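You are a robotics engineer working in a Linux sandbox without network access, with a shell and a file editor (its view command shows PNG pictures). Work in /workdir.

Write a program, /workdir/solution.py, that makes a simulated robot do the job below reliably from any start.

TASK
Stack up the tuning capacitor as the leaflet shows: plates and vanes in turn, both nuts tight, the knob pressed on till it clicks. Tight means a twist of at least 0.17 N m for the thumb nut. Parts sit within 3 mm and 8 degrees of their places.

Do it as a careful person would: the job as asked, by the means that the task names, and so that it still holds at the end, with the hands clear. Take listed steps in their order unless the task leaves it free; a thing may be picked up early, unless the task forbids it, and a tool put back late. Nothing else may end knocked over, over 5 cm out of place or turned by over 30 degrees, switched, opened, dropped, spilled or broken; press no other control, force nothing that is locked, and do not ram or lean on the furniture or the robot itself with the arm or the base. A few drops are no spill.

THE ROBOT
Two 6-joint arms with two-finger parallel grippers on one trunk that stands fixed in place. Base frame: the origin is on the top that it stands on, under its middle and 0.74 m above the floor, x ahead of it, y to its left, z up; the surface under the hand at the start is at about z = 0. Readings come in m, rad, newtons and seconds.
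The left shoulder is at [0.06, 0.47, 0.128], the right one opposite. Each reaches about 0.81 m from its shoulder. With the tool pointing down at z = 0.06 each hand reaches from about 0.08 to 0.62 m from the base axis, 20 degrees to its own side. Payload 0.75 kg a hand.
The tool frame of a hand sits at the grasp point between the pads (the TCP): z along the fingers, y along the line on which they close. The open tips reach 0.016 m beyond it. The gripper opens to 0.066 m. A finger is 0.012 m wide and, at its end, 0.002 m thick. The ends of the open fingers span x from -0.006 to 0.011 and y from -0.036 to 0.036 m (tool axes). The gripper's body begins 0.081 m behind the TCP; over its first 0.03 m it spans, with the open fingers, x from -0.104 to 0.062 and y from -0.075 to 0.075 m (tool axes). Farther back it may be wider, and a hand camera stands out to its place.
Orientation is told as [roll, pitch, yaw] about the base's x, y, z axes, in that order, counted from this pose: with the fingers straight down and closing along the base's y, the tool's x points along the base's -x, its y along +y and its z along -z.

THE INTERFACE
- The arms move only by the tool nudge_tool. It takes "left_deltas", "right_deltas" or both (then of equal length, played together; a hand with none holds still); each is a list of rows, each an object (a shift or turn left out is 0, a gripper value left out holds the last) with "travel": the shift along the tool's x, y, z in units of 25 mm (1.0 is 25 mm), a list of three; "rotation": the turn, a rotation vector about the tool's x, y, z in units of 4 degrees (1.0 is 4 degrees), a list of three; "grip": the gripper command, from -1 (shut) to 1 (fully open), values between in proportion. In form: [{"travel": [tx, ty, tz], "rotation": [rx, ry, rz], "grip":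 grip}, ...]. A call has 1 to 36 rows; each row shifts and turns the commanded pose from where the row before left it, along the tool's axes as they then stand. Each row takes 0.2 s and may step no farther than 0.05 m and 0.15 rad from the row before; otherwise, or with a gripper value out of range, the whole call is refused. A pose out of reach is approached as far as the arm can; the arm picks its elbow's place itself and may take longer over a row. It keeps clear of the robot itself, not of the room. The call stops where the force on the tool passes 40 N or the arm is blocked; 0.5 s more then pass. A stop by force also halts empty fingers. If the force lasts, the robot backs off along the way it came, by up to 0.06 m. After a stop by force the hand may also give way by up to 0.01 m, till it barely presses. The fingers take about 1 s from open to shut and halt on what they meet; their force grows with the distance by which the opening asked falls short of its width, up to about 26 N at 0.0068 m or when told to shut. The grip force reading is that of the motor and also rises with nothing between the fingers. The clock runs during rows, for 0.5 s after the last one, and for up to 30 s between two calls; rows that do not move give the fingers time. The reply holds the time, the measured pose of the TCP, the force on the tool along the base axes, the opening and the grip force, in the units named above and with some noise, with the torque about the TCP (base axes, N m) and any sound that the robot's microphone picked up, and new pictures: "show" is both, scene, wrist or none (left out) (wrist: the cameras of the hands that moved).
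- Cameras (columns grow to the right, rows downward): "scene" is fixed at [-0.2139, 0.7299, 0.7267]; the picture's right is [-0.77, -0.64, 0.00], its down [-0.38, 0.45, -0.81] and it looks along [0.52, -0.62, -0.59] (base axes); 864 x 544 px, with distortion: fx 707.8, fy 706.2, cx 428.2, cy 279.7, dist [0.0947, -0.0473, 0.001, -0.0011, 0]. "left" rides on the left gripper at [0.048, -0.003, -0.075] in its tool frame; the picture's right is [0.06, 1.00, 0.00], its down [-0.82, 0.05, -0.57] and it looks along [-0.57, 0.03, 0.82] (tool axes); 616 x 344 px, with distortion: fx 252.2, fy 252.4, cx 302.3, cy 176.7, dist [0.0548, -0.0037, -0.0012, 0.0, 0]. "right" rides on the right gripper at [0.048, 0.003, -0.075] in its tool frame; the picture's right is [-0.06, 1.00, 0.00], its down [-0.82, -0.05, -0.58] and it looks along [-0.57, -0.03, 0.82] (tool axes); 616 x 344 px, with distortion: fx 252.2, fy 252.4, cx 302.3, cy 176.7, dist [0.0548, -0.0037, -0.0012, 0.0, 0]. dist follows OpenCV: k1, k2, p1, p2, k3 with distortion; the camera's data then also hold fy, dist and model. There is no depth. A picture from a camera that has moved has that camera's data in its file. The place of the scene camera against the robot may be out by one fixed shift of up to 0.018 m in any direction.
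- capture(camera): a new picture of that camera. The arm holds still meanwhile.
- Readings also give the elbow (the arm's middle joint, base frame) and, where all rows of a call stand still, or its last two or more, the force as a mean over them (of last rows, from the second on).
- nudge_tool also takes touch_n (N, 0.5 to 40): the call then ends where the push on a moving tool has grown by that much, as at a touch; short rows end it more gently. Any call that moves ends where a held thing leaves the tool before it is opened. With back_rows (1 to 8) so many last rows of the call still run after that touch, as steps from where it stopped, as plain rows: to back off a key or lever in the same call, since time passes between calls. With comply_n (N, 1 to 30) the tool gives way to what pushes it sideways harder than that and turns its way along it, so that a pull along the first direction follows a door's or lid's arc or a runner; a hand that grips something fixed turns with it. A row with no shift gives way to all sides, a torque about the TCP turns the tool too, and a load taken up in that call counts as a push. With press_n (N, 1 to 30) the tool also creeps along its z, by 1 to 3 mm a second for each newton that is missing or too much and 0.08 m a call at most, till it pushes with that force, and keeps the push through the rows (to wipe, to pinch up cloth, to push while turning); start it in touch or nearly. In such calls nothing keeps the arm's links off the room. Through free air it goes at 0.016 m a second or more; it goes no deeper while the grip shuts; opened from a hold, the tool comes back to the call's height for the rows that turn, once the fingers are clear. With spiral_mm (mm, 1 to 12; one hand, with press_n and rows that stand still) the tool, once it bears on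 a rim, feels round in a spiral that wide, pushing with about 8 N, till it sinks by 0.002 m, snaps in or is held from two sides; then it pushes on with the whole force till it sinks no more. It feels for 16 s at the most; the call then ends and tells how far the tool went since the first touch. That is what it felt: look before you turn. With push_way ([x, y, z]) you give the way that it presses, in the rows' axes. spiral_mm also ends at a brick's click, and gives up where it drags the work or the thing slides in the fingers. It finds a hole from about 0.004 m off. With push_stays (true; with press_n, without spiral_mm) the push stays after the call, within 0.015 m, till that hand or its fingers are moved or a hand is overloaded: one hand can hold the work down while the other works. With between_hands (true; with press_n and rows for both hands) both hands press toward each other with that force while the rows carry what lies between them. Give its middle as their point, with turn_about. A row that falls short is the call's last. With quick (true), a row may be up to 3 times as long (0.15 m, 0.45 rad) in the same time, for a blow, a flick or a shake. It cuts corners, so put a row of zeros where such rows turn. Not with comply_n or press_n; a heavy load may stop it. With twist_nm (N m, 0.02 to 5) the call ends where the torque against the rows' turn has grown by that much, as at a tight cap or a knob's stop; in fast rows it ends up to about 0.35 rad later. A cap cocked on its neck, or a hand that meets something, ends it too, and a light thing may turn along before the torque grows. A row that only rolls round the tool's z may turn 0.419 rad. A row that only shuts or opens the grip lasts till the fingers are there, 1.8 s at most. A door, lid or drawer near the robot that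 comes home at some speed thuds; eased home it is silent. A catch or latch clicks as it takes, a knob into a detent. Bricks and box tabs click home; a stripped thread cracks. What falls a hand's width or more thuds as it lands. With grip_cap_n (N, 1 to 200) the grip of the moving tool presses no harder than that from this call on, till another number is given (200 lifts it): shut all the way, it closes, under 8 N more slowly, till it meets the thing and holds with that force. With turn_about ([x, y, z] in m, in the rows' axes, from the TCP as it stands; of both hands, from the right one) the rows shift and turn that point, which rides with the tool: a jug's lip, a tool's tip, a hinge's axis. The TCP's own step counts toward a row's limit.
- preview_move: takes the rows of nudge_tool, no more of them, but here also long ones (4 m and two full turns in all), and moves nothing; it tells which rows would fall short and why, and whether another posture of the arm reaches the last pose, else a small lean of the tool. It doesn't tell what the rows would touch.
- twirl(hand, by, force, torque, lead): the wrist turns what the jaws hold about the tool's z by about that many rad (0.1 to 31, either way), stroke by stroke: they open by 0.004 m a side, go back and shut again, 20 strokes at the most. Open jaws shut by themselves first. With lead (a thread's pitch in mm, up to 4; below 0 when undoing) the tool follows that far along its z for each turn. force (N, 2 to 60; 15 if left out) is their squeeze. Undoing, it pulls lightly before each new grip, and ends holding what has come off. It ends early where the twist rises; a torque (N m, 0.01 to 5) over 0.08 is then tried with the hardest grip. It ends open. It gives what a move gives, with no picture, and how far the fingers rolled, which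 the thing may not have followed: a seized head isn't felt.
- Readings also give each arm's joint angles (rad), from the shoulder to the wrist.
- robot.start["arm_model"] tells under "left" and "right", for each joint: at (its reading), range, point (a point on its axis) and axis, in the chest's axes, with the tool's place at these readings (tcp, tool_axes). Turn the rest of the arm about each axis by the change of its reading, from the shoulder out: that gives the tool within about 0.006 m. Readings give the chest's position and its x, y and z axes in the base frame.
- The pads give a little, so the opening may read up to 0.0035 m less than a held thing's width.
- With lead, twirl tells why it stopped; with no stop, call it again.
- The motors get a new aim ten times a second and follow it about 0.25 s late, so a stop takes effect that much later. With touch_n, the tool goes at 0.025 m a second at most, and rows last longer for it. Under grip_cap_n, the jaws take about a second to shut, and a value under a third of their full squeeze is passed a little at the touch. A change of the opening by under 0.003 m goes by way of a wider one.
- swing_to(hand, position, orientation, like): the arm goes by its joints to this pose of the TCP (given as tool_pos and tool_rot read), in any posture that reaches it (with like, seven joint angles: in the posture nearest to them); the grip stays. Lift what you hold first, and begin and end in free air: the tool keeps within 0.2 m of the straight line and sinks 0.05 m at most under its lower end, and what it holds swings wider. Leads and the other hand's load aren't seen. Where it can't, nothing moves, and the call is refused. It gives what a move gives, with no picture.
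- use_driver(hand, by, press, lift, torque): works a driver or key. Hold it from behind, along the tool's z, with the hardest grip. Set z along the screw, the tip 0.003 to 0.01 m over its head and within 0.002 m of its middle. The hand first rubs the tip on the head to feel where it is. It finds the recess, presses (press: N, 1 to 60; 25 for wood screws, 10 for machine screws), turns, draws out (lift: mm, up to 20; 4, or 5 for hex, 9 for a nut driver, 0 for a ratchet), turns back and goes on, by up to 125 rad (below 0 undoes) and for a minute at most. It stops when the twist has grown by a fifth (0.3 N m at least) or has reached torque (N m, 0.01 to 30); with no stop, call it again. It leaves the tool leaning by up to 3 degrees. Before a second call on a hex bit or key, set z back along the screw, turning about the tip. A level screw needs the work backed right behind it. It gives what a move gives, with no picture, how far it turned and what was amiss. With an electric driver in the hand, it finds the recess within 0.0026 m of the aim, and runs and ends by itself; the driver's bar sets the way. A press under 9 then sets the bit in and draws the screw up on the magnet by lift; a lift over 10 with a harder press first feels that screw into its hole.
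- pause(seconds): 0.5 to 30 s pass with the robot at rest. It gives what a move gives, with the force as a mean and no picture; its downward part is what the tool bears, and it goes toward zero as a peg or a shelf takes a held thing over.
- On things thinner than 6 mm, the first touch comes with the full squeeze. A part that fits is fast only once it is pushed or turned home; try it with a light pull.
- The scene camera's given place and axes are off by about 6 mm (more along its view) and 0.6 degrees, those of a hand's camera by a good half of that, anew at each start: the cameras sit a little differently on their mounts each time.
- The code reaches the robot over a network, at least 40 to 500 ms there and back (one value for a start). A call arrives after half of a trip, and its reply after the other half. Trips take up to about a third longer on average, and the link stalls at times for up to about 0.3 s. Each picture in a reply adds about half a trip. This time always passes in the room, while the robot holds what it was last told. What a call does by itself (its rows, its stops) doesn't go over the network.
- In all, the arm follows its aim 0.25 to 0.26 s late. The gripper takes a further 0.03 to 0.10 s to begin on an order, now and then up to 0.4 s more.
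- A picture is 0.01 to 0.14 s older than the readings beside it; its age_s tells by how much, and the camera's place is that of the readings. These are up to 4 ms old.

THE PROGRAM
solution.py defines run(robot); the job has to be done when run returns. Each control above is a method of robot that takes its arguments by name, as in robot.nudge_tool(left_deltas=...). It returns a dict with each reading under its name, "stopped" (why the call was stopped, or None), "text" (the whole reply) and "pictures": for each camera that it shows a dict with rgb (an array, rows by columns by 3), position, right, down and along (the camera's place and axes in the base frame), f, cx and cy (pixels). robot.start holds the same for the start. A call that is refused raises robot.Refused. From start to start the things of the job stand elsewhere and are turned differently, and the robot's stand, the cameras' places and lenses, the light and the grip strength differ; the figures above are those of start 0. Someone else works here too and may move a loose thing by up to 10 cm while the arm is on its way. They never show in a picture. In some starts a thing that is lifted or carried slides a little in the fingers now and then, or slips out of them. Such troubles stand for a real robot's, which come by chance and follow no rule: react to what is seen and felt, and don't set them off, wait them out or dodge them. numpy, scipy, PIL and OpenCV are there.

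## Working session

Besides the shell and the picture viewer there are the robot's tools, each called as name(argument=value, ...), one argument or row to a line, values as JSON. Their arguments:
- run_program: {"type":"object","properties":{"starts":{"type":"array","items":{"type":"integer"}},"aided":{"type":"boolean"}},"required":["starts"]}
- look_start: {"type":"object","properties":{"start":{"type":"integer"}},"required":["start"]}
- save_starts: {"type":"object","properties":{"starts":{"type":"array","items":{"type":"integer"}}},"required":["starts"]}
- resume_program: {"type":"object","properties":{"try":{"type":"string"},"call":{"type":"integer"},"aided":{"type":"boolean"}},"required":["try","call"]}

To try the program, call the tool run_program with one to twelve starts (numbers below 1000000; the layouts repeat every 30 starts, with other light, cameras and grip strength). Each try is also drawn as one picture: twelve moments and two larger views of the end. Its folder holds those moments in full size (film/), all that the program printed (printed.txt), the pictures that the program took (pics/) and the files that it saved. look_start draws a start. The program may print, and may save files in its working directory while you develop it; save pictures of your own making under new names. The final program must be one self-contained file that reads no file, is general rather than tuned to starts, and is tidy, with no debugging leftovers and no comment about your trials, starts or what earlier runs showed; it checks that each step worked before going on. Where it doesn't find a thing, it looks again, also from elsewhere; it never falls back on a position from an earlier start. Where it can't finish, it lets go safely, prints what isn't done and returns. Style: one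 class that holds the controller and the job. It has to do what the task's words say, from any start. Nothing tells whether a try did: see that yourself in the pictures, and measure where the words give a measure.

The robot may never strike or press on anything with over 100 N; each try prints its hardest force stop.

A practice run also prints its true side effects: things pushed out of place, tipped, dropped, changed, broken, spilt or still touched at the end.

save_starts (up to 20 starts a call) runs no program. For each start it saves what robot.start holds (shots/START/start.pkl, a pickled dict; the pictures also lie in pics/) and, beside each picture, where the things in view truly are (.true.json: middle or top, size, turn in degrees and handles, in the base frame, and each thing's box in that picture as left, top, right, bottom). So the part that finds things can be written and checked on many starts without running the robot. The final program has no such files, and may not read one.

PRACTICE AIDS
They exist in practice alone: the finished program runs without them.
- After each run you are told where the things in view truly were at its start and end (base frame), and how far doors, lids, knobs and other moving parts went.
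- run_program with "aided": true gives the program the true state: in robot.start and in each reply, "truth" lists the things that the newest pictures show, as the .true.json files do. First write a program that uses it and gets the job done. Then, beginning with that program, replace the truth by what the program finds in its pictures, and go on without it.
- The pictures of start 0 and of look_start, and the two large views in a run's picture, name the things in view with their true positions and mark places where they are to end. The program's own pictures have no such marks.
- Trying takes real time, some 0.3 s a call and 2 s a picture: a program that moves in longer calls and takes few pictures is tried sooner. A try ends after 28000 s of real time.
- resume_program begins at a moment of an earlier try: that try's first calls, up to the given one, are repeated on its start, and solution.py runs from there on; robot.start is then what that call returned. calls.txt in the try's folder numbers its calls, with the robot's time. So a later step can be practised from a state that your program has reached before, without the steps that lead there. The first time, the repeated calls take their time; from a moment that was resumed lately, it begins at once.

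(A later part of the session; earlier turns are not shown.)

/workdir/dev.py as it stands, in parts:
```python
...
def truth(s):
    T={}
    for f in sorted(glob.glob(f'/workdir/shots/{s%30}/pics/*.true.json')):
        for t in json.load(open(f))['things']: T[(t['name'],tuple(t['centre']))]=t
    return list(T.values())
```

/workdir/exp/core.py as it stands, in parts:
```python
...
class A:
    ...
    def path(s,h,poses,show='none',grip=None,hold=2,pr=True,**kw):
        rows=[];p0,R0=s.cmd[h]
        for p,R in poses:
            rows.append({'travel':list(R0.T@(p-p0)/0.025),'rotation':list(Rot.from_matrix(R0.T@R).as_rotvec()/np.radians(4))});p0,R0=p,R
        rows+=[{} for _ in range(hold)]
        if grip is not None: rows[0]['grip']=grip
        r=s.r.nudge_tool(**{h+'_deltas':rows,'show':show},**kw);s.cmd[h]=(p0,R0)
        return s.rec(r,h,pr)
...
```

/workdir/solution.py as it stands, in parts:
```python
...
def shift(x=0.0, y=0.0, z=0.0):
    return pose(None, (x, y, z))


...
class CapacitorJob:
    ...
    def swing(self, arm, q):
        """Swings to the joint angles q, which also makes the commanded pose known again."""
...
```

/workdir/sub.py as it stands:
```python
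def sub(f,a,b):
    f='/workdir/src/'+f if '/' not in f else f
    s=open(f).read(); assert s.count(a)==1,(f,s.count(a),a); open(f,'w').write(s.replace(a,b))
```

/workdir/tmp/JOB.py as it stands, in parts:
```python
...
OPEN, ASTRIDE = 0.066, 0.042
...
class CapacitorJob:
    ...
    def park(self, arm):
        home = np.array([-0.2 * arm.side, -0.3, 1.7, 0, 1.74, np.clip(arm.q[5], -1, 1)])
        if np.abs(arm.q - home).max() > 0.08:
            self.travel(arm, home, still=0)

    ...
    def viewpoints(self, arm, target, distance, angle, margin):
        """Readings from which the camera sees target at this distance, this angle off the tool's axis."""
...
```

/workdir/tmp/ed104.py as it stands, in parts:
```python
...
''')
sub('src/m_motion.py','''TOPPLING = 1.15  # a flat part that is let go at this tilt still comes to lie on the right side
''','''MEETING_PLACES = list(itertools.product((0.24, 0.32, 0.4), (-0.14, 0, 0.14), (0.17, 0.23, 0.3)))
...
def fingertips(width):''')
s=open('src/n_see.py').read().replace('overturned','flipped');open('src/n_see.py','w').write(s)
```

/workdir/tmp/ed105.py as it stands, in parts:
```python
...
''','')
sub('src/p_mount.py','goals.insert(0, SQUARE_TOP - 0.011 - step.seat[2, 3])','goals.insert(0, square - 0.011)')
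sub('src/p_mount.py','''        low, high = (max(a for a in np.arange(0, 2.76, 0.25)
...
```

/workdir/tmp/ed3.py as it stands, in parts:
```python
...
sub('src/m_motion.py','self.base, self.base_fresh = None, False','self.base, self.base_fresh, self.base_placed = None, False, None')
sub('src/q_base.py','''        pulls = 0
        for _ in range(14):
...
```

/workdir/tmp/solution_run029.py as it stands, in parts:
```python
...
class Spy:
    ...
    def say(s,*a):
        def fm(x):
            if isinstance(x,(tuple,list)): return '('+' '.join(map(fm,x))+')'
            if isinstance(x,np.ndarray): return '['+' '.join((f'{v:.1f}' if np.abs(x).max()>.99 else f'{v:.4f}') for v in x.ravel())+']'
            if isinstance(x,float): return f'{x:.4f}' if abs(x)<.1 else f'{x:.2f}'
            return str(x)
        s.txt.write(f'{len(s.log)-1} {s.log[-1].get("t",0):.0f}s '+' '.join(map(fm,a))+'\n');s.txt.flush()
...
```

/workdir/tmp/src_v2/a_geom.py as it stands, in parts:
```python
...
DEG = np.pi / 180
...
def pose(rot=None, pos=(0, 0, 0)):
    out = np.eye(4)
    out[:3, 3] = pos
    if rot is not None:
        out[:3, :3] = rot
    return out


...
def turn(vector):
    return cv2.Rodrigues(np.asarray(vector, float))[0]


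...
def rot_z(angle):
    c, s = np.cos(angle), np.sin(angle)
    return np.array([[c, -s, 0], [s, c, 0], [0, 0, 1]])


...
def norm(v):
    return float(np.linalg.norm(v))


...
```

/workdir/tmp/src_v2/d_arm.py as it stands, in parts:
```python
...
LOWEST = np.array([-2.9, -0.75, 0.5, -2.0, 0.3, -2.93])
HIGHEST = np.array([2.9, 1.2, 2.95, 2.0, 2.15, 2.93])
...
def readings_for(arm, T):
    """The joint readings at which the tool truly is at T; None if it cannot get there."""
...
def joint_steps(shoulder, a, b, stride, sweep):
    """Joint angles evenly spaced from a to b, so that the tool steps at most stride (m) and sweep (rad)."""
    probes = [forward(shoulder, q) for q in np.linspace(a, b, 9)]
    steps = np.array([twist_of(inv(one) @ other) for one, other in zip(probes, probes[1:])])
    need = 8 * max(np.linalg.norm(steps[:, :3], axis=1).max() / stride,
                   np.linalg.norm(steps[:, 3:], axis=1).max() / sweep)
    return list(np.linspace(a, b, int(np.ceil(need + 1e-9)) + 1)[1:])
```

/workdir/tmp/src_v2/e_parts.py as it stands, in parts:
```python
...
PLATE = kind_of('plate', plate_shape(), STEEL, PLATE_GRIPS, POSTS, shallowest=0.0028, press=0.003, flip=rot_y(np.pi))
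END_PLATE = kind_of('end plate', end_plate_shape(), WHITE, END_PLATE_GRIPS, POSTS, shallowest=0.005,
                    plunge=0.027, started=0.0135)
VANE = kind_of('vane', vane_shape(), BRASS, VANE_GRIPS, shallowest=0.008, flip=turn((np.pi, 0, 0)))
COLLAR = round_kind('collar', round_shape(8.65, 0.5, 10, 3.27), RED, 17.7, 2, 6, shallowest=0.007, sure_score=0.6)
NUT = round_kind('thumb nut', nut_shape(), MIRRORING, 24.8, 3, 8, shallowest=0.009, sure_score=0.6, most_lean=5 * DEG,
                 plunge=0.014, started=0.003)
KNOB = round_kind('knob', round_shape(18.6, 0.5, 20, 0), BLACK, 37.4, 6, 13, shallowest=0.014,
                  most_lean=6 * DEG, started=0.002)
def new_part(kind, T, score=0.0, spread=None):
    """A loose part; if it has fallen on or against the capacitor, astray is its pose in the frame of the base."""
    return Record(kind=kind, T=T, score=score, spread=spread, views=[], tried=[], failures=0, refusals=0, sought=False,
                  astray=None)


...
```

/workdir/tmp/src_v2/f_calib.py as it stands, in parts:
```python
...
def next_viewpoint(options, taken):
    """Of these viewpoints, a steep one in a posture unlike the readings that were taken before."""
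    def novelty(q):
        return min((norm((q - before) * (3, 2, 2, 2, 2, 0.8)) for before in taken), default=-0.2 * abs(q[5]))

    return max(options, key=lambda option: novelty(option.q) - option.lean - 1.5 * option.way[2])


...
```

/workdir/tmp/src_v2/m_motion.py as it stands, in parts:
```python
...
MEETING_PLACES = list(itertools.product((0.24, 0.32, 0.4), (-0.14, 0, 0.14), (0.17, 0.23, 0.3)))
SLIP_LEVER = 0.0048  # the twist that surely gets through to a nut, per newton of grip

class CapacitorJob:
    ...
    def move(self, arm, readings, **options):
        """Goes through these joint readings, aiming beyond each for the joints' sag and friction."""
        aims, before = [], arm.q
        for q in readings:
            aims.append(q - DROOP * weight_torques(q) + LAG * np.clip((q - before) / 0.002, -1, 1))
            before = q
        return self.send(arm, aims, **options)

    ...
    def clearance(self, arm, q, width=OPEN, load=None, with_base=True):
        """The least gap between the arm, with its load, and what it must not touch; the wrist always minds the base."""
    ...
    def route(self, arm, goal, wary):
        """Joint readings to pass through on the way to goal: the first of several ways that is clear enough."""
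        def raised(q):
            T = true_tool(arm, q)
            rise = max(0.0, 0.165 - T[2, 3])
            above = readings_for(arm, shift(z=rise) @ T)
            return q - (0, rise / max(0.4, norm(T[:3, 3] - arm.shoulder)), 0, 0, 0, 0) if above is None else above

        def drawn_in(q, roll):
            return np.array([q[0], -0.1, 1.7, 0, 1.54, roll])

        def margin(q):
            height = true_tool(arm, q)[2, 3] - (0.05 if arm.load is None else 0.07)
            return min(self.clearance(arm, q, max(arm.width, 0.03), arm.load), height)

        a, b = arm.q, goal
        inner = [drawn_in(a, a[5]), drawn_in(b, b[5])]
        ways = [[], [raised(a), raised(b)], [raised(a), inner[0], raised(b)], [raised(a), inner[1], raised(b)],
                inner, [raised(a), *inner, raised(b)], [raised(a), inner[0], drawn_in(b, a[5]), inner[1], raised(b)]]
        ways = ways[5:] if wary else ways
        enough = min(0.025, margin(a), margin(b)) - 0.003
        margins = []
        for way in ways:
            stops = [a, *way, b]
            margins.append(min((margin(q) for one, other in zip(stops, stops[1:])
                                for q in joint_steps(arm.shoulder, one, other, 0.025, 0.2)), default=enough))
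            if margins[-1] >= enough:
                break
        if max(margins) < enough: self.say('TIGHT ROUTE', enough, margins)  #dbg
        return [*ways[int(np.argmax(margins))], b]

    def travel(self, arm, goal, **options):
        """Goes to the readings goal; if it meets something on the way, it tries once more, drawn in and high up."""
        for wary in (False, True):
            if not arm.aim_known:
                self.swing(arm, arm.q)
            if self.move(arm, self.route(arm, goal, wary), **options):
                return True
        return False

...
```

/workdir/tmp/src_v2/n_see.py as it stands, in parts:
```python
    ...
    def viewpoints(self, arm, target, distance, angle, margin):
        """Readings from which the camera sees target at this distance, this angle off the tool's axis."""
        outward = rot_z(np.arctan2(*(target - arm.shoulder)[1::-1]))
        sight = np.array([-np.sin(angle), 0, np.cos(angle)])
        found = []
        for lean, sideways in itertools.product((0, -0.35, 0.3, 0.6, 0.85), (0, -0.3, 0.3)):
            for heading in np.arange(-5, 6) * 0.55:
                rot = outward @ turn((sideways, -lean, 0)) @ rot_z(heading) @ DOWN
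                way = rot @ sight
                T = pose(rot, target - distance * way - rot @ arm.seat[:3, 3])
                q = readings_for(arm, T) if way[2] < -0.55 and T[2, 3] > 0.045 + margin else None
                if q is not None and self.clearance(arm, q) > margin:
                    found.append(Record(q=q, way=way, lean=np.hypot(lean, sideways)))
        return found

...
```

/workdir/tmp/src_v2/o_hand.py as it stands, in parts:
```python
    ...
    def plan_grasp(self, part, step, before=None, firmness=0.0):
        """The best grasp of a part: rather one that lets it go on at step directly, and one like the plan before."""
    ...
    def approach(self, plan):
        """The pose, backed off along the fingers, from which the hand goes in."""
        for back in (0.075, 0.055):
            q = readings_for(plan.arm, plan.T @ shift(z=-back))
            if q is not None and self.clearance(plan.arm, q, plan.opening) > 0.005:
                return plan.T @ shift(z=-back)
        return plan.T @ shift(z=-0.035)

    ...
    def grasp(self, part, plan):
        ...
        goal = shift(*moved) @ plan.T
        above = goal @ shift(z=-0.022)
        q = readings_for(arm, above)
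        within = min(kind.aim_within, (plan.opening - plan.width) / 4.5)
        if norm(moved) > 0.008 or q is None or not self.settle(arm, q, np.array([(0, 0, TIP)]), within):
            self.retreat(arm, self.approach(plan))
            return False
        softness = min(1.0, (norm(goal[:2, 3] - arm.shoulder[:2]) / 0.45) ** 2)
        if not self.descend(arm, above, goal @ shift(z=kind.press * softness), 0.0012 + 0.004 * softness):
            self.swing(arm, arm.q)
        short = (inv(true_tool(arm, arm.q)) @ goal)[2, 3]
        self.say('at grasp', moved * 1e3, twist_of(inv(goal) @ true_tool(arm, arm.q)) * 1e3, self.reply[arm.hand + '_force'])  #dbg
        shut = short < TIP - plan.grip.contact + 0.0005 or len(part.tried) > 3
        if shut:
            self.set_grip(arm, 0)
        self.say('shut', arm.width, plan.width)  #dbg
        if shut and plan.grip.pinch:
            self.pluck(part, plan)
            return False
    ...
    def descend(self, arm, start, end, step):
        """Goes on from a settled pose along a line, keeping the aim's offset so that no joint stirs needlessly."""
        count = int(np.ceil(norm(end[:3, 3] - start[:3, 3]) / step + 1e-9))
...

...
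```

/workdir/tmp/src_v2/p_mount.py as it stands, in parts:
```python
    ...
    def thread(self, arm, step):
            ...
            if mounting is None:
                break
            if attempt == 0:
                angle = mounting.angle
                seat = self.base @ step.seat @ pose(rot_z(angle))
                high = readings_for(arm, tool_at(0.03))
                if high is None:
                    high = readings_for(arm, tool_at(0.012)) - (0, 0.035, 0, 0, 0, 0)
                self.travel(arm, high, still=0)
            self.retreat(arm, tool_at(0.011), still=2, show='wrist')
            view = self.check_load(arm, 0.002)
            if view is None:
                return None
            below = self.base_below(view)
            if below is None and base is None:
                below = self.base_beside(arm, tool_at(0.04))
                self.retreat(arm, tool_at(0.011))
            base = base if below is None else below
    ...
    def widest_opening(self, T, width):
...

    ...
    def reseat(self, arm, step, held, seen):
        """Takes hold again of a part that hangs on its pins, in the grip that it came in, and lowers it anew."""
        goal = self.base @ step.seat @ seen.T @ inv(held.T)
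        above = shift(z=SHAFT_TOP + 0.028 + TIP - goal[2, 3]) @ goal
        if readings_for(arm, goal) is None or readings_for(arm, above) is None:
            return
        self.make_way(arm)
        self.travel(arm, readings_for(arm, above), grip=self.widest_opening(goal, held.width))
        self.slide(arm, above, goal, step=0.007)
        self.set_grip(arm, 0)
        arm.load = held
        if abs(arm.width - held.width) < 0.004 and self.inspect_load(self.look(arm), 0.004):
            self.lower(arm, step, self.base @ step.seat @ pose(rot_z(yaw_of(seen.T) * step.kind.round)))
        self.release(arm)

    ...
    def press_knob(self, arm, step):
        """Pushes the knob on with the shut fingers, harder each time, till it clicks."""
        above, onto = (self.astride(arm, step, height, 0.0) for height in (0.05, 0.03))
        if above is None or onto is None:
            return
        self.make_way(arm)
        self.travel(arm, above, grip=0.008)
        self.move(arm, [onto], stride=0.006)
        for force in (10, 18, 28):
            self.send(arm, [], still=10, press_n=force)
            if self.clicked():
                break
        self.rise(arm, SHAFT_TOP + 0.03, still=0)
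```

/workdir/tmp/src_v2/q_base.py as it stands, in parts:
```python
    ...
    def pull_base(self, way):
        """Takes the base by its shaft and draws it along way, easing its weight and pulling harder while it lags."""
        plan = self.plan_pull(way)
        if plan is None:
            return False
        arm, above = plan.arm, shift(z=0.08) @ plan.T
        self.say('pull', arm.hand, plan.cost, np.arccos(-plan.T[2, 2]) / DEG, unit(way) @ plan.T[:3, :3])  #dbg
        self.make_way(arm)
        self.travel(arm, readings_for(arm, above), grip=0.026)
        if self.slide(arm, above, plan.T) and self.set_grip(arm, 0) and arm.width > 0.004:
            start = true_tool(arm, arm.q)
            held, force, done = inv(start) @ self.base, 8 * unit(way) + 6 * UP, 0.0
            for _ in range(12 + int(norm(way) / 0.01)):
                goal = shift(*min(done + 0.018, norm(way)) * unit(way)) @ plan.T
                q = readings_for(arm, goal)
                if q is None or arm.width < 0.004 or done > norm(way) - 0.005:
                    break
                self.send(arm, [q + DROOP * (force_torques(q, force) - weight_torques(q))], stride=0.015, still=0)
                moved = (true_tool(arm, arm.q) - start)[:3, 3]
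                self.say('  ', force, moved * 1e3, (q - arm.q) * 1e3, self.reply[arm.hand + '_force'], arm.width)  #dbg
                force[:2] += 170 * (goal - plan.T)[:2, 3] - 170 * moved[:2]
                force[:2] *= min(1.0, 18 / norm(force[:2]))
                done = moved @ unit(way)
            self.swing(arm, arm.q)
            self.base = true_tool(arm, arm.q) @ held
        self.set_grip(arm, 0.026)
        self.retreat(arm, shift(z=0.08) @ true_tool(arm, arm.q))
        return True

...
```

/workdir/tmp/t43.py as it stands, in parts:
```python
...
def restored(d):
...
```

```bash
cd /workdir && cat > tmp/ed107.py <<'E'
import sys; sys.path.insert(0,'/workdir')
from sub import sub
sub('m_motion.py','''        """Joint readings to pass through on the way to goal: the first of several ways that is clear enough."""
''','''        """Joint readings to pass through on the way to goal; None if every way that is tried runs into something.

        It is the first of several ways that is clear enough, or else the clearest, bent aside where it is tight.
        """
''')
sub('m_motion.py','''        a, b = arm.q, goal
        inner''','''        def least_margin(way):
            stops = [a, *way, b]
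            return min((margin(q) for one, other in zip(stops, stops[1:])
                        for q in joint_steps(arm.shoulder, one, other, 0.025, 0.2)), default=enough)

        a, b = arm.q, goal
        inner''')
sub('m_motion.py','''            stops = [a, *way, b]
            margins.append(min((margin(q) for one, other in zip(stops, stops[1:])
                                for q in joint_steps(arm.shoulder, one, other, 0.025, 0.2)), default=enough))
            if margins[-1] >= enough:
                break
        if max(margins) < enough: self.say('TIGHT ROUTE', enough, margins)  #dbg
        return [*ways[int(np.argmax(margins))], b]
''','''            margins.append(least_margin(way))
            if margins[-1] >= enough:
                return [*way, b]
        best, way = max(margins), np.array(ways[int(np.argmax(margins))] or np.linspace(a, b, 4)[1:3])
        for bend in (size * np.array(bend) for size in (0.15, 0.35, 0.15) for bend in BENDS):
            for chosen in (np.ones(len(way)), *np.eye(len(way))):
                if best < min(enough, 0.015):
                    bent = np.clip(way + np.outer(chosen, bend), LOWEST, HIGHEST)
                    best, way = max((best, way), (least_margin(bent) - 0.001, bent), key=lambda item: item[0])
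        self.say('TIGHT ROUTE', enough, best, margins)  #dbg
        return [*way, b] if best > min(enough, 0.0) - 0.008 else None
''')
sub('m_motion.py','''            if self.move(arm, self.route(arm, goal, wary), **options):
''','''            way = self.route(arm, goal, wary)
            if way is not None and self.move(arm, way, **options):
''')
sub('m_motion.py','''SLIP_LEVER =''','''BENDS = ((1, 0, 0, 0, 0, 0), (-1, 0, 0, 0, 0, 0), (0, 1, -1.5, 0, 0.5, 0), (0, -1, 1, 0, 0, 0), (0, -0.5, 0, 0, 0, 0),
         (0, 0, 0, 0, 1, 0), (0, 0, 0, 0, 0, 3), (0, 0, 0, 0, 0, -3))  # changes of the joints that may free a route
SLIP_LEVER =''')
sub('n_see.py','''        """Readings from which the camera sees target at this distance, this angle off the tool's axis."""
        outward = rot_z(np.arctan2(*(target - arm.shoulder)[1::-1]))
''','''        """Readings, facing target, from which the camera sees it at this distance, this angle off the tool's axis."""
        bearing = np.arctan2(*(target - arm.shoulder)[1::-1])
''')
sub('n_see.py','rot = outward @ turn(','rot = rot_z(bearing) @ turn(')
sub('n_see.py','''                if q is not None and self.clearance(arm, q) > margin:
''','''                if q is not None and abs(q[0] - bearing) < 0.9 and self.clearance(arm, q) > margin:
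''')
sub('p_mount.py','''                self.travel(arm, high, still=0)
''','''                if not self.travel(arm, high, still=0) and norm(arm.q - high) > 0.15:
                    break
''')
sub('p_mount.py','''        self.travel(arm, readings_for(arm, above), grip=self.widest_opening(goal, held.width))
''','''        if not self.travel(arm, readings_for(arm, above), grip=self.widest_opening(goal, held.width)):
            return
''')
sub('p_mount.py','''        self.travel(arm, above, grip=0.008)
''','''        if not self.travel(arm, above, grip=0.008):
            return
''')
sub('q_base.py','''        self.travel(arm, readings_for(arm, above), grip=0.026)
''','''        if not self.travel(arm, readings_for(arm, above), grip=0.026):
            return False
''')
E
python tmp/ed107.py; grep -n 'self.travel(' src/*.py | cut -c1-150; python tmp/t46.py; grep -h 'SHORT' runs/02[6-9]_*/trace.txt runs/03*/trace.txt | cut -c1-200 | head
```

```text
src/m_motion.py:229:            self.travel(arm, home, still=0)
src/n_see.py:6:        if q is None or not self.travel(arm, q, show='wrist', still=2, **options):
src/o_hand.py:258:        if plan is None or not self.travel(arm, plan.stops[0][1]):
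src/o_hand.py:261:        self.travel(taker, plan.stops[3][1], grip=OPEN)
src/o_hand.py:331:            if self.travel(arm, readings_for(arm, shift(z=0.05) @ goal), still=0):
src/p_mount.py:22:                if not self.travel(arm, high, still=0) and norm(arm.q - high) > 0.15:
src/p_mount.py:143:        if not self.travel(arm, readings_for(arm, above), grip=self.widest_opening(goal, held.width)):
src/p_mount.py:255:        if not self.travel(arm, above, grip=0.008):
src/q_base.py:117:        if not self.travel(arm, readings_for(arm, above), grip=0.026):
026_start18:215 r None [ 1.5 -0.5  2.6 -1.1  1.1 -2.5] [-0.4 -0.5  2.6  1.1  1.1  2.5] 4 0.021 ('side', 20, 0.021) 0.2s
026_start20:16 r None [1.4 0.7 0.7 0.  1.7 1.7] [ 1.6  0.1  2.1 -1.3  0.5 -2.7] 4 0.018 ('mast', 11, 0.018) 0.5s
027_start1:264 l None [-1.8  0.   1.9 -0.   1.2  0.3] [-1.8  0.   1.9 -0.   1.2  0.3] 1 0.006 ('mast', 12, 0.006) 0.0s
027_start1:266 l None [-2.1 -0.5  2.8  1.7  0.2  2.5] [-3.1 -0.7  2.4  0.2  1.4  2.3] 1 0.05 ('mast', 0, 0.196) 0.0s
027_start20:16 r None [1.4 0.7 0.7 0.  1.7 1.7] [ 1.6  0.1  2.1 -1.3  0.5 -2.7] 4 0.018 ('mast', 11, 0.018) 0.5s
028_start51:273 r None [ 2.1 -0.4  2.5 -1.2  1.  -2.5] [ 0.4 -0.4  2.5  1.1  1.   2.5] 4 0.024 ('side', 20, 0.024) 0.2s
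028_start51:283 l collar [-1.5  0.8  0.7  0.1  1.5  0.1] [-1.1  0.6  1.   0.1  1.4  0.1] 3 0.01 ('base', 0, 0.01) 0.0s
028_start59:18 r None [1.4 0.7 0.8 0.  1.7 1.7] [ 1.4  0.   1.9  0.1  0.6 -2.8] 3 0.022 ('side', 20, 0.022) 0.1s
028_start59:231 l None [-1.   0.   2.3 -0.9  0.6  2.2] [-0.7  0.3  1.   0.   1.9 -2.9] 3 0.018 ('base', 4, 0.018) 0.2s
029_start149:21 r None [1.4 0.7 0.7 0.1 1.7 2.7] [ 1.6 -0.1  2.3 -1.3  0.4 -0.3] 4 0.023 ('base', 4, 0.023) 1.2s
029_start149:23 r None [ 1.6 -0.1  2.3 -1.3  0.4 -0.3] [ 0.2 -0.3  1.7 -0.   1.7 -0.3] 3 0.027 ('side', 20, 0.027) 0.3s
029_start149:71 l None [-1.6  0.   2.1  0.8  0.6  0.9] [-1.7  0.   2.1  0.9  0.6 -2.5] 3 0.018 ('base', 0, 0.018) 0.2s
030_start200:124 r None [1.3 0.6 0.9 0.1 1.6 0.6] [ 1.5  0.   2.2 -1.3  0.4 -0.3] 4 0.02 ('mast', 12, 0.02) 0.1s
030_start206:25 l None [-1.2  0.1  2.1 -1.3  0.4 -0.3] [-1.4  0.5  1.2 -0.   1.2  2.9] 3 0.017 ('mast', 10, 0.017) 0.1s
030_start206:27 l None [-1.4  0.5  1.2 -0.   1.2  2.9] [-1.2  0.2  1.7 -0.6  0.8 -2.9] 3 0.018 ('mast', 10, 0.018) 0.2s
030_start227:295 r vane [ 1.5  0.6  1.3  0.1  0.5 -0.2] [ 1.5  0.5  1.8 -0.   1.6  0. ] 3 -0.034 ('mast', 10, -0.034) 0.0s
030_start229:207 r None [ 1.7 -0.3  2.4 -1.2  0.8 -2.6] [ 0.7  0.1  2.2  1.   0.5 -1.6] 3 0.015 ('base', 0, 0.015) 0.1s
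031_start309:26 l None [-1.4  0.5  1.1 -0.   1.6 -0.6] [-1.6  0.   2.2  1.3  0.5  0.9] 4 0.022 ('mast', 12, 0.022) 0.1s
032_start339:26 l None [-1.4  0.5  1.  -0.   1.6 -0.6] [-1.6  0.   2.2  1.3  0.5  0.9] 4 0.021 ('mast', 12, 0.021) 0.1s
032_start359:21 r None [1.4 0.7 0.8 0.1 1.7 2.8] [ 1.6 -0.1  2.3 -1.3  0.4 -0.3] 4 0.023 ('side', 20, 0.023) 1.2s
032_start359:23 r None [ 1.6 -0.1  2.3 -1.3  0.4 -0.3] [ 0.2 -0.3  1.7 -0.   1.7 -0.3] 3 0.025 ('side', 20, 0.025) 0.2s
032_start359:82 l None [-1.6  0.   2.1  0.8  0.6  0.9] [-1.7  0.   2.1  0.9  0.6 -2.5] 3 0.019 ('base', 0, 0.019) 0.2s
195 602s SHORT (right hand out of reach, approached as far as the arm can: row 35 (row 35: the arm would meet the robot's body; short by 0.005 m and 0.0 rad))
197 608s SHORT (right hand out of reach, approached as far as the arm can: row 21 (row 21: the arm would meet the robot's body; short by 0.005 m and 0.0 rad))
222 653s SHORT (left hand out of reach, approached as far as the arm can: row 1 (row 1: the arm is stretched; short by 0.004 m and 0.017 rad))
```

```bash
cd /workdir && python - <<'E'
from sub import sub
sub('o_hand.py','''        self.travel(taker, plan.stops[3][1], grip=OPEN)
''','''        if not self.travel(taker, plan.stops[3][1], grip=OPEN):
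            self.park(taker)
            return arm
''')
E
cat > tmp/t48.py <<'E'
exec(open('tmp/t43.py').read())
K={'notched plate':PLATE,'brass vane':VANE,'ceramic end plate':END_PLATE,'red collar':COLLAR,'thumb nut':NUT,'fluted black knob':KNOB}
got=[]
CapacitorJob.say=lambda s,*a: got.append(a) if a[0]=='TIGHT ROUTE' else None
for d in sorted(os.path.basename(f)[:-4] for f in glob.glob('tmp/sv/*'))[int(sys.argv[1])::2]:
    j,V=restored(d);n=0;tight=[];notes=[];few=99
    def tour(a,qs,label):
        global n
        home=lambda r:np.array([-0.2*a.side,-0.3,1.7,0,1.74,np.clip(r,-1,1)]);a.q=home(0)
        for q in [*qs,home(qs[-1][5])]:
            got.clear();w=j.route(a,q,False);n+=1
            if got:
                tight.append((max(got[0][3]),got[0][2]))
                if got[0][2]<min(.003,got[0][1]): notes.append(f'{label}{"!" if w is None else ""} {got[0][2]:.3f} w{a.q[0]:.1f}>{q[0]:.1f}')
            a.q=q
    for t in truth(j.n):
        if t['name'] not in K: continue
        k=K[t['name']];c=np.array(t['centre'])*(1,1,0);a=min(j.arms,key=lambda a:norm(a.shoulder-c))
        for dist in (.3,.175):
            o=j.viewpoints(a,c,dist,18*DEG,.02);qs=[];few=min(few,len(o))
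            if not o: notes.append(f'noview {k.name} {dist} {c[:2]}');continue
            for _ in range(3): qs.append(next_viewpoint(o,qs).q)
            tour(a,qs,f'view {k.name}')
        R=rot_z(t['yaw']*DEG);p=new_part(k,pose(R,t['centre']-R@k.middle));pl=j.plan_grasp(p,None)
        if pl: tour(pl.arm,[readings_for(pl.arm,j.approach(pl))],f'grasp {k.name}')
        else: notes.append(f'nograsp {k.name} {c[:2]}')
    print(d[9:],n,'tight',len(tight),np.min(tight,0).round(3) if tight else '','fewest',few,'; '.join(notes),flush=True)
E
time (python tmp/t48.py 0 > tmp/o0.txt 2>&1 & python tmp/t48.py 1 > tmp/o1.txt 2>&1; wait); sort -n tmp/o0.txt tmp/o1.txt | cut -c1-260
```

```text
332 130 tight 0  fewest 38 
335 130 tight 0  fewest 26 
339 130 tight 1 [0.012 0.042] fewest 28 
343 130 tight 0  fewest 39 
344 130 tight 0  fewest 21 
351 130 tight 1 [0.013 0.024] fewest 59 
358 130 tight 0  fewest 54 
359 130 tight 0  fewest 39 
1020 130 tight 0  fewest 20 
1023 130 tight 1 [0.018 0.018] fewest 17 
1027 130 tight 0  fewest 5 
1032 130 tight 3 [0.018 0.018] fewest 31 
1034 130 tight 0  fewest 22 
1038 130 tight 0  fewest 58 
1041 130 tight 2 [0.016 0.016] fewest 59 
1044 130 tight 3 [0.005 0.021] fewest 28 
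2011 130 tight 1 [0.015 0.022] fewest 6 
2014 130 tight 0  fewest 27 
2015 130 tight 0  fewest 26 
2016 130 tight 1 [0.015 0.015] fewest 48 
2018 130 tight 1 [0.018 0.018] fewest 31 
2019 130 tight 1 [0.009 0.039] fewest 26 
2025 130 tight 0  fewest 27 
2026 130 tight 0  fewest 14 
2029 130 tight 1 [0.001 0.018] fewest 22 
2032 130 tight 0  fewest 27 
2033 130 tight 1 [0.017 0.017] fewest 41 
2035 130 tight 0  fewest 39 
2036 130 tight 0  fewest 61 
2037 130 tight 0  fewest 18 
real	1m9.943s
user	2m15.472s
sys	0m0.537s
```

```bash
cd /workdir && cat > tmp/t49.py <<'E'
import glob,re,numpy as np
R=[]
for f in sorted(glob.glob('runs/02[89]_*/trace.txt')+glob.glob('runs/03[0-2]*/trace.txt')):
    L=open(f).read().splitlines()
    for i,l in enumerate(L):
        if ' at grasp ' in l:
            n=[float(x) for x in re.findall(r'-?\d+\.\d+',l)];nx=L[i+1:i+5]
            sh=[x for x in nx if ' shut ' in x]
            if not sh: continue
            w,w0=map(float,sh[0].split()[-2:]);loc=[x for x in L[:i] if ' locate ' in x][-1]
            R.append((n[-1],w0,abs(w-w0+.0008)<.003,any('STOPPED' in x for x in nx[:1]),f[5:-10],l.split()[0],n[5],re.findall(r'\[.*\]',loc),[x.split(None,2)[2][:70] for x in nx if ' load ' in x][:1]))
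F=np.array([r[0] for r in R]);print(len(R),np.percentile(F,[5,25,50,75,90,95,99]))
for r in sorted(R,reverse=True)[:16]: print(r)
E
python tmp/t49.py
```

```text
446 [ 0.9    1.6    2.55  10.375 14.95  19.625 28.02 ]
(32.7, 0.0443, False, False, '028_start47', '36', -7.0, ['[0.3390 0.3986 0.0088]'], [])
(32.0, 0.0443, False, True, '029_start140', '70', -0.7, ['[0.2461 0.3181 0.0216]'], [])
(29.1, 0.0443, False, False, '030_start227', '69', -8.7, ['[0.2535 0.1680 0.0130]'], [])
(28.8, 0.0443, False, False, '028_start47', '79', -8.7, ['[0.2531 0.1669 0.0148]'], [])
(28.2, 0.0443, False, False, '029_start137', '36', -7.7, ['[0.2532 0.1686 0.0136]'], [])
(27.8, 0.0443, False, False, '030_start200', '164', -18.4, ['[0.1788 0.1354 0.0086]'], [])
(27.2, 0.0443, True, False, '028_start59', '92', -1.8, ['[0.2880 0.4240 0.0207]'], ['load (0.72 242 [1.0 1.6 0.9 -10.4 8.0 37.9])'])
(26.1, 0.0443, False, False, '029_start131', '114', -11.6, ['[0.4423 0.3813 0.0066]'], [])
(26.0, 0.0443, False, False, '030_start204', '292', -5.3, ['[0.1731 0.0903 0.0139]'], [])
(25.5, 0.0443, False, True, '032_start339', '123', -1.1, ['[0.1934 0.3307 0.0065]'], ['load (0.18 246 [3.9 -4.1 -10.8 -35.9 -173.0 17.7])'])
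(24.7, 0.0519, False, False, '029_start148', '261', -7.4, ['[0.0526 -0.0992 0.0076]'], [])
(24.3, 0.0443, True, False, '028_start46', '107', -2.2, ['[0.1438 0.2818 0.0168]'], ['load (0.80 240 [-3.1 -0.3 -0.0 -16.2 10.7 7.3])'])
(23.5, 0.0443, True, False, '032_start359', '120', -2.1, ['[0.2863 0.4231 0.0200]'], ['load (0.81 241 [-1.4 2.6 -0.1 0.3 7.1 -59.1])'])
(23.3, 0.0443, True, False, '030_start206', '264', -2.4, ['[0.2267 0.3463 0.0083]'], ['load (0.83 240 [-3.0 0.2 0.1 -0.4 -2.0 -6.6])'])
(23.3, 0.0443, True, False, '028_start42', '128', -0.8, ['[0.2881 0.4297 0.0184]'], ['load (0.79 240 [-1.1 0.1 0.4 -16.8 7.7 7.0])'])
(22.9, 0.0443, True, False, '029_start149', '97', -2.5, ['[0.2861 0.4226 0.0199]'], ['load (0.80 243 [-2.0 -0.2 0.1 -20.7 28.6 6.2])'])
```

```bash
cd /workdir && python - <<'E'
from sub import sub
sub('o_hand.py','''        if not self.descend(arm, above, goal @ shift(z=kind.press * softness), 0.0012 + 0.004 * softness):
            self.swing(arm, arm.q)
''','''        unhindered = self.descend(arm, above, goal @ shift(z=kind.press * softness), 0.0012 + 0.004 * softness)
        if not unhindered or self.reply[arm.hand + '_force'][2] > 24:
            self.swing(arm, arm.q)
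''')
E
python final.py && cp solution.py tmp/final_v3.py && rm -rf tmp/src_v3 && cp -r src tmp/src_v3 && sed -n '/    def route/,/    def rise/p' solution.py
```

```text
unused ['__init__']
attrs never read set() {None}
2552 lines; >120: 0 >130: 0
    def route(self, arm, goal, wary):
        """Joint readings to pass through on the way to goal; None if every way that is tried runs into something.

        It is the first of several ways that is clear enough, or else the clearest, bent aside where it is tight.
        """
        def raised(q):
            T = true_tool(arm, q)
            rise = max(0.0, 0.165 - T[2, 3])
            above = readings_for(arm, shift(z=rise) @ T)
            return q - (0, rise / max(0.4, norm(T[:3, 3] - arm.shoulder)), 0, 0, 0, 0) if above is None else above

        def drawn_in(q, roll):
            return np.array([q[0], -0.1, 1.7, 0, 1.54, roll])

        def margin(q):
            height = true_tool(arm, q)[2, 3] - (0.05 if arm.load is None else 0.07)
            return min(self.clearance(arm, q, max(arm.width, 0.03), arm.load), height)

        def least_margin(way):
            stops = [a, *way, b]
            return min((margin(q) for one, other in zip(stops, stops[1:])
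                        for q in joint_steps(arm.shoulder, one, other, 0.025, 0.2)), default=enough)

        a, b = arm.q, goal
        inner = [drawn_in(a, a[5]), drawn_in(b, b[5])]
        ways = [[], [raised(a), raised(b)], [raised(a), inner[0], raised(b)], [raised(a), inner[1], raised(b)],
                inner, [raised(a), *inner, raised(b)], [raised(a), inner[0], drawn_in(b, a[5]), inner[1], raised(b)]]
        ways = ways[5:] if wary else ways
        enough = min(0.025, margin(a), margin(b)) - 0.003
        margins = []
        for way in ways:
            margins.append(least_margin(way))
            if margins[-1] >= enough:
                return [*way, b]
        best, way = max(margins), np.array(ways[int(np.argmax(margins))] or np.linspace(a, b, 4)[1:3])
        for bend in (size * np.array(bend) for size in (0.15, 0.35, 0.15) for bend in BENDS):
            for chosen in (np.ones(len(way)), *np.eye(len(way))):
                if best < min(enough, 0.015):
                    bent = np.clip(way + np.outer(chosen, bend), LOWEST, HIGHEST)
                    best, way = max((best, way), (least_margin(bent) - 0.001, bent), key=lambda item: item[0])
        return [*way, b] if best > min(enough, 0.0) - 0.008 else None

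    def travel(self, arm, goal, **options):
        """Goes to the readings goal; if it meets something on the way, it tries once more, drawn in and high up."""
        for wary in (False, True):
            if not arm.aim_known:
                self.swing(arm, arm.q)
            way = self.route(arm, goal, wary)
            if way is not None and self.move(arm, way, **options):
                return True
        return False

    def rise(self, arm, height, **options):
```

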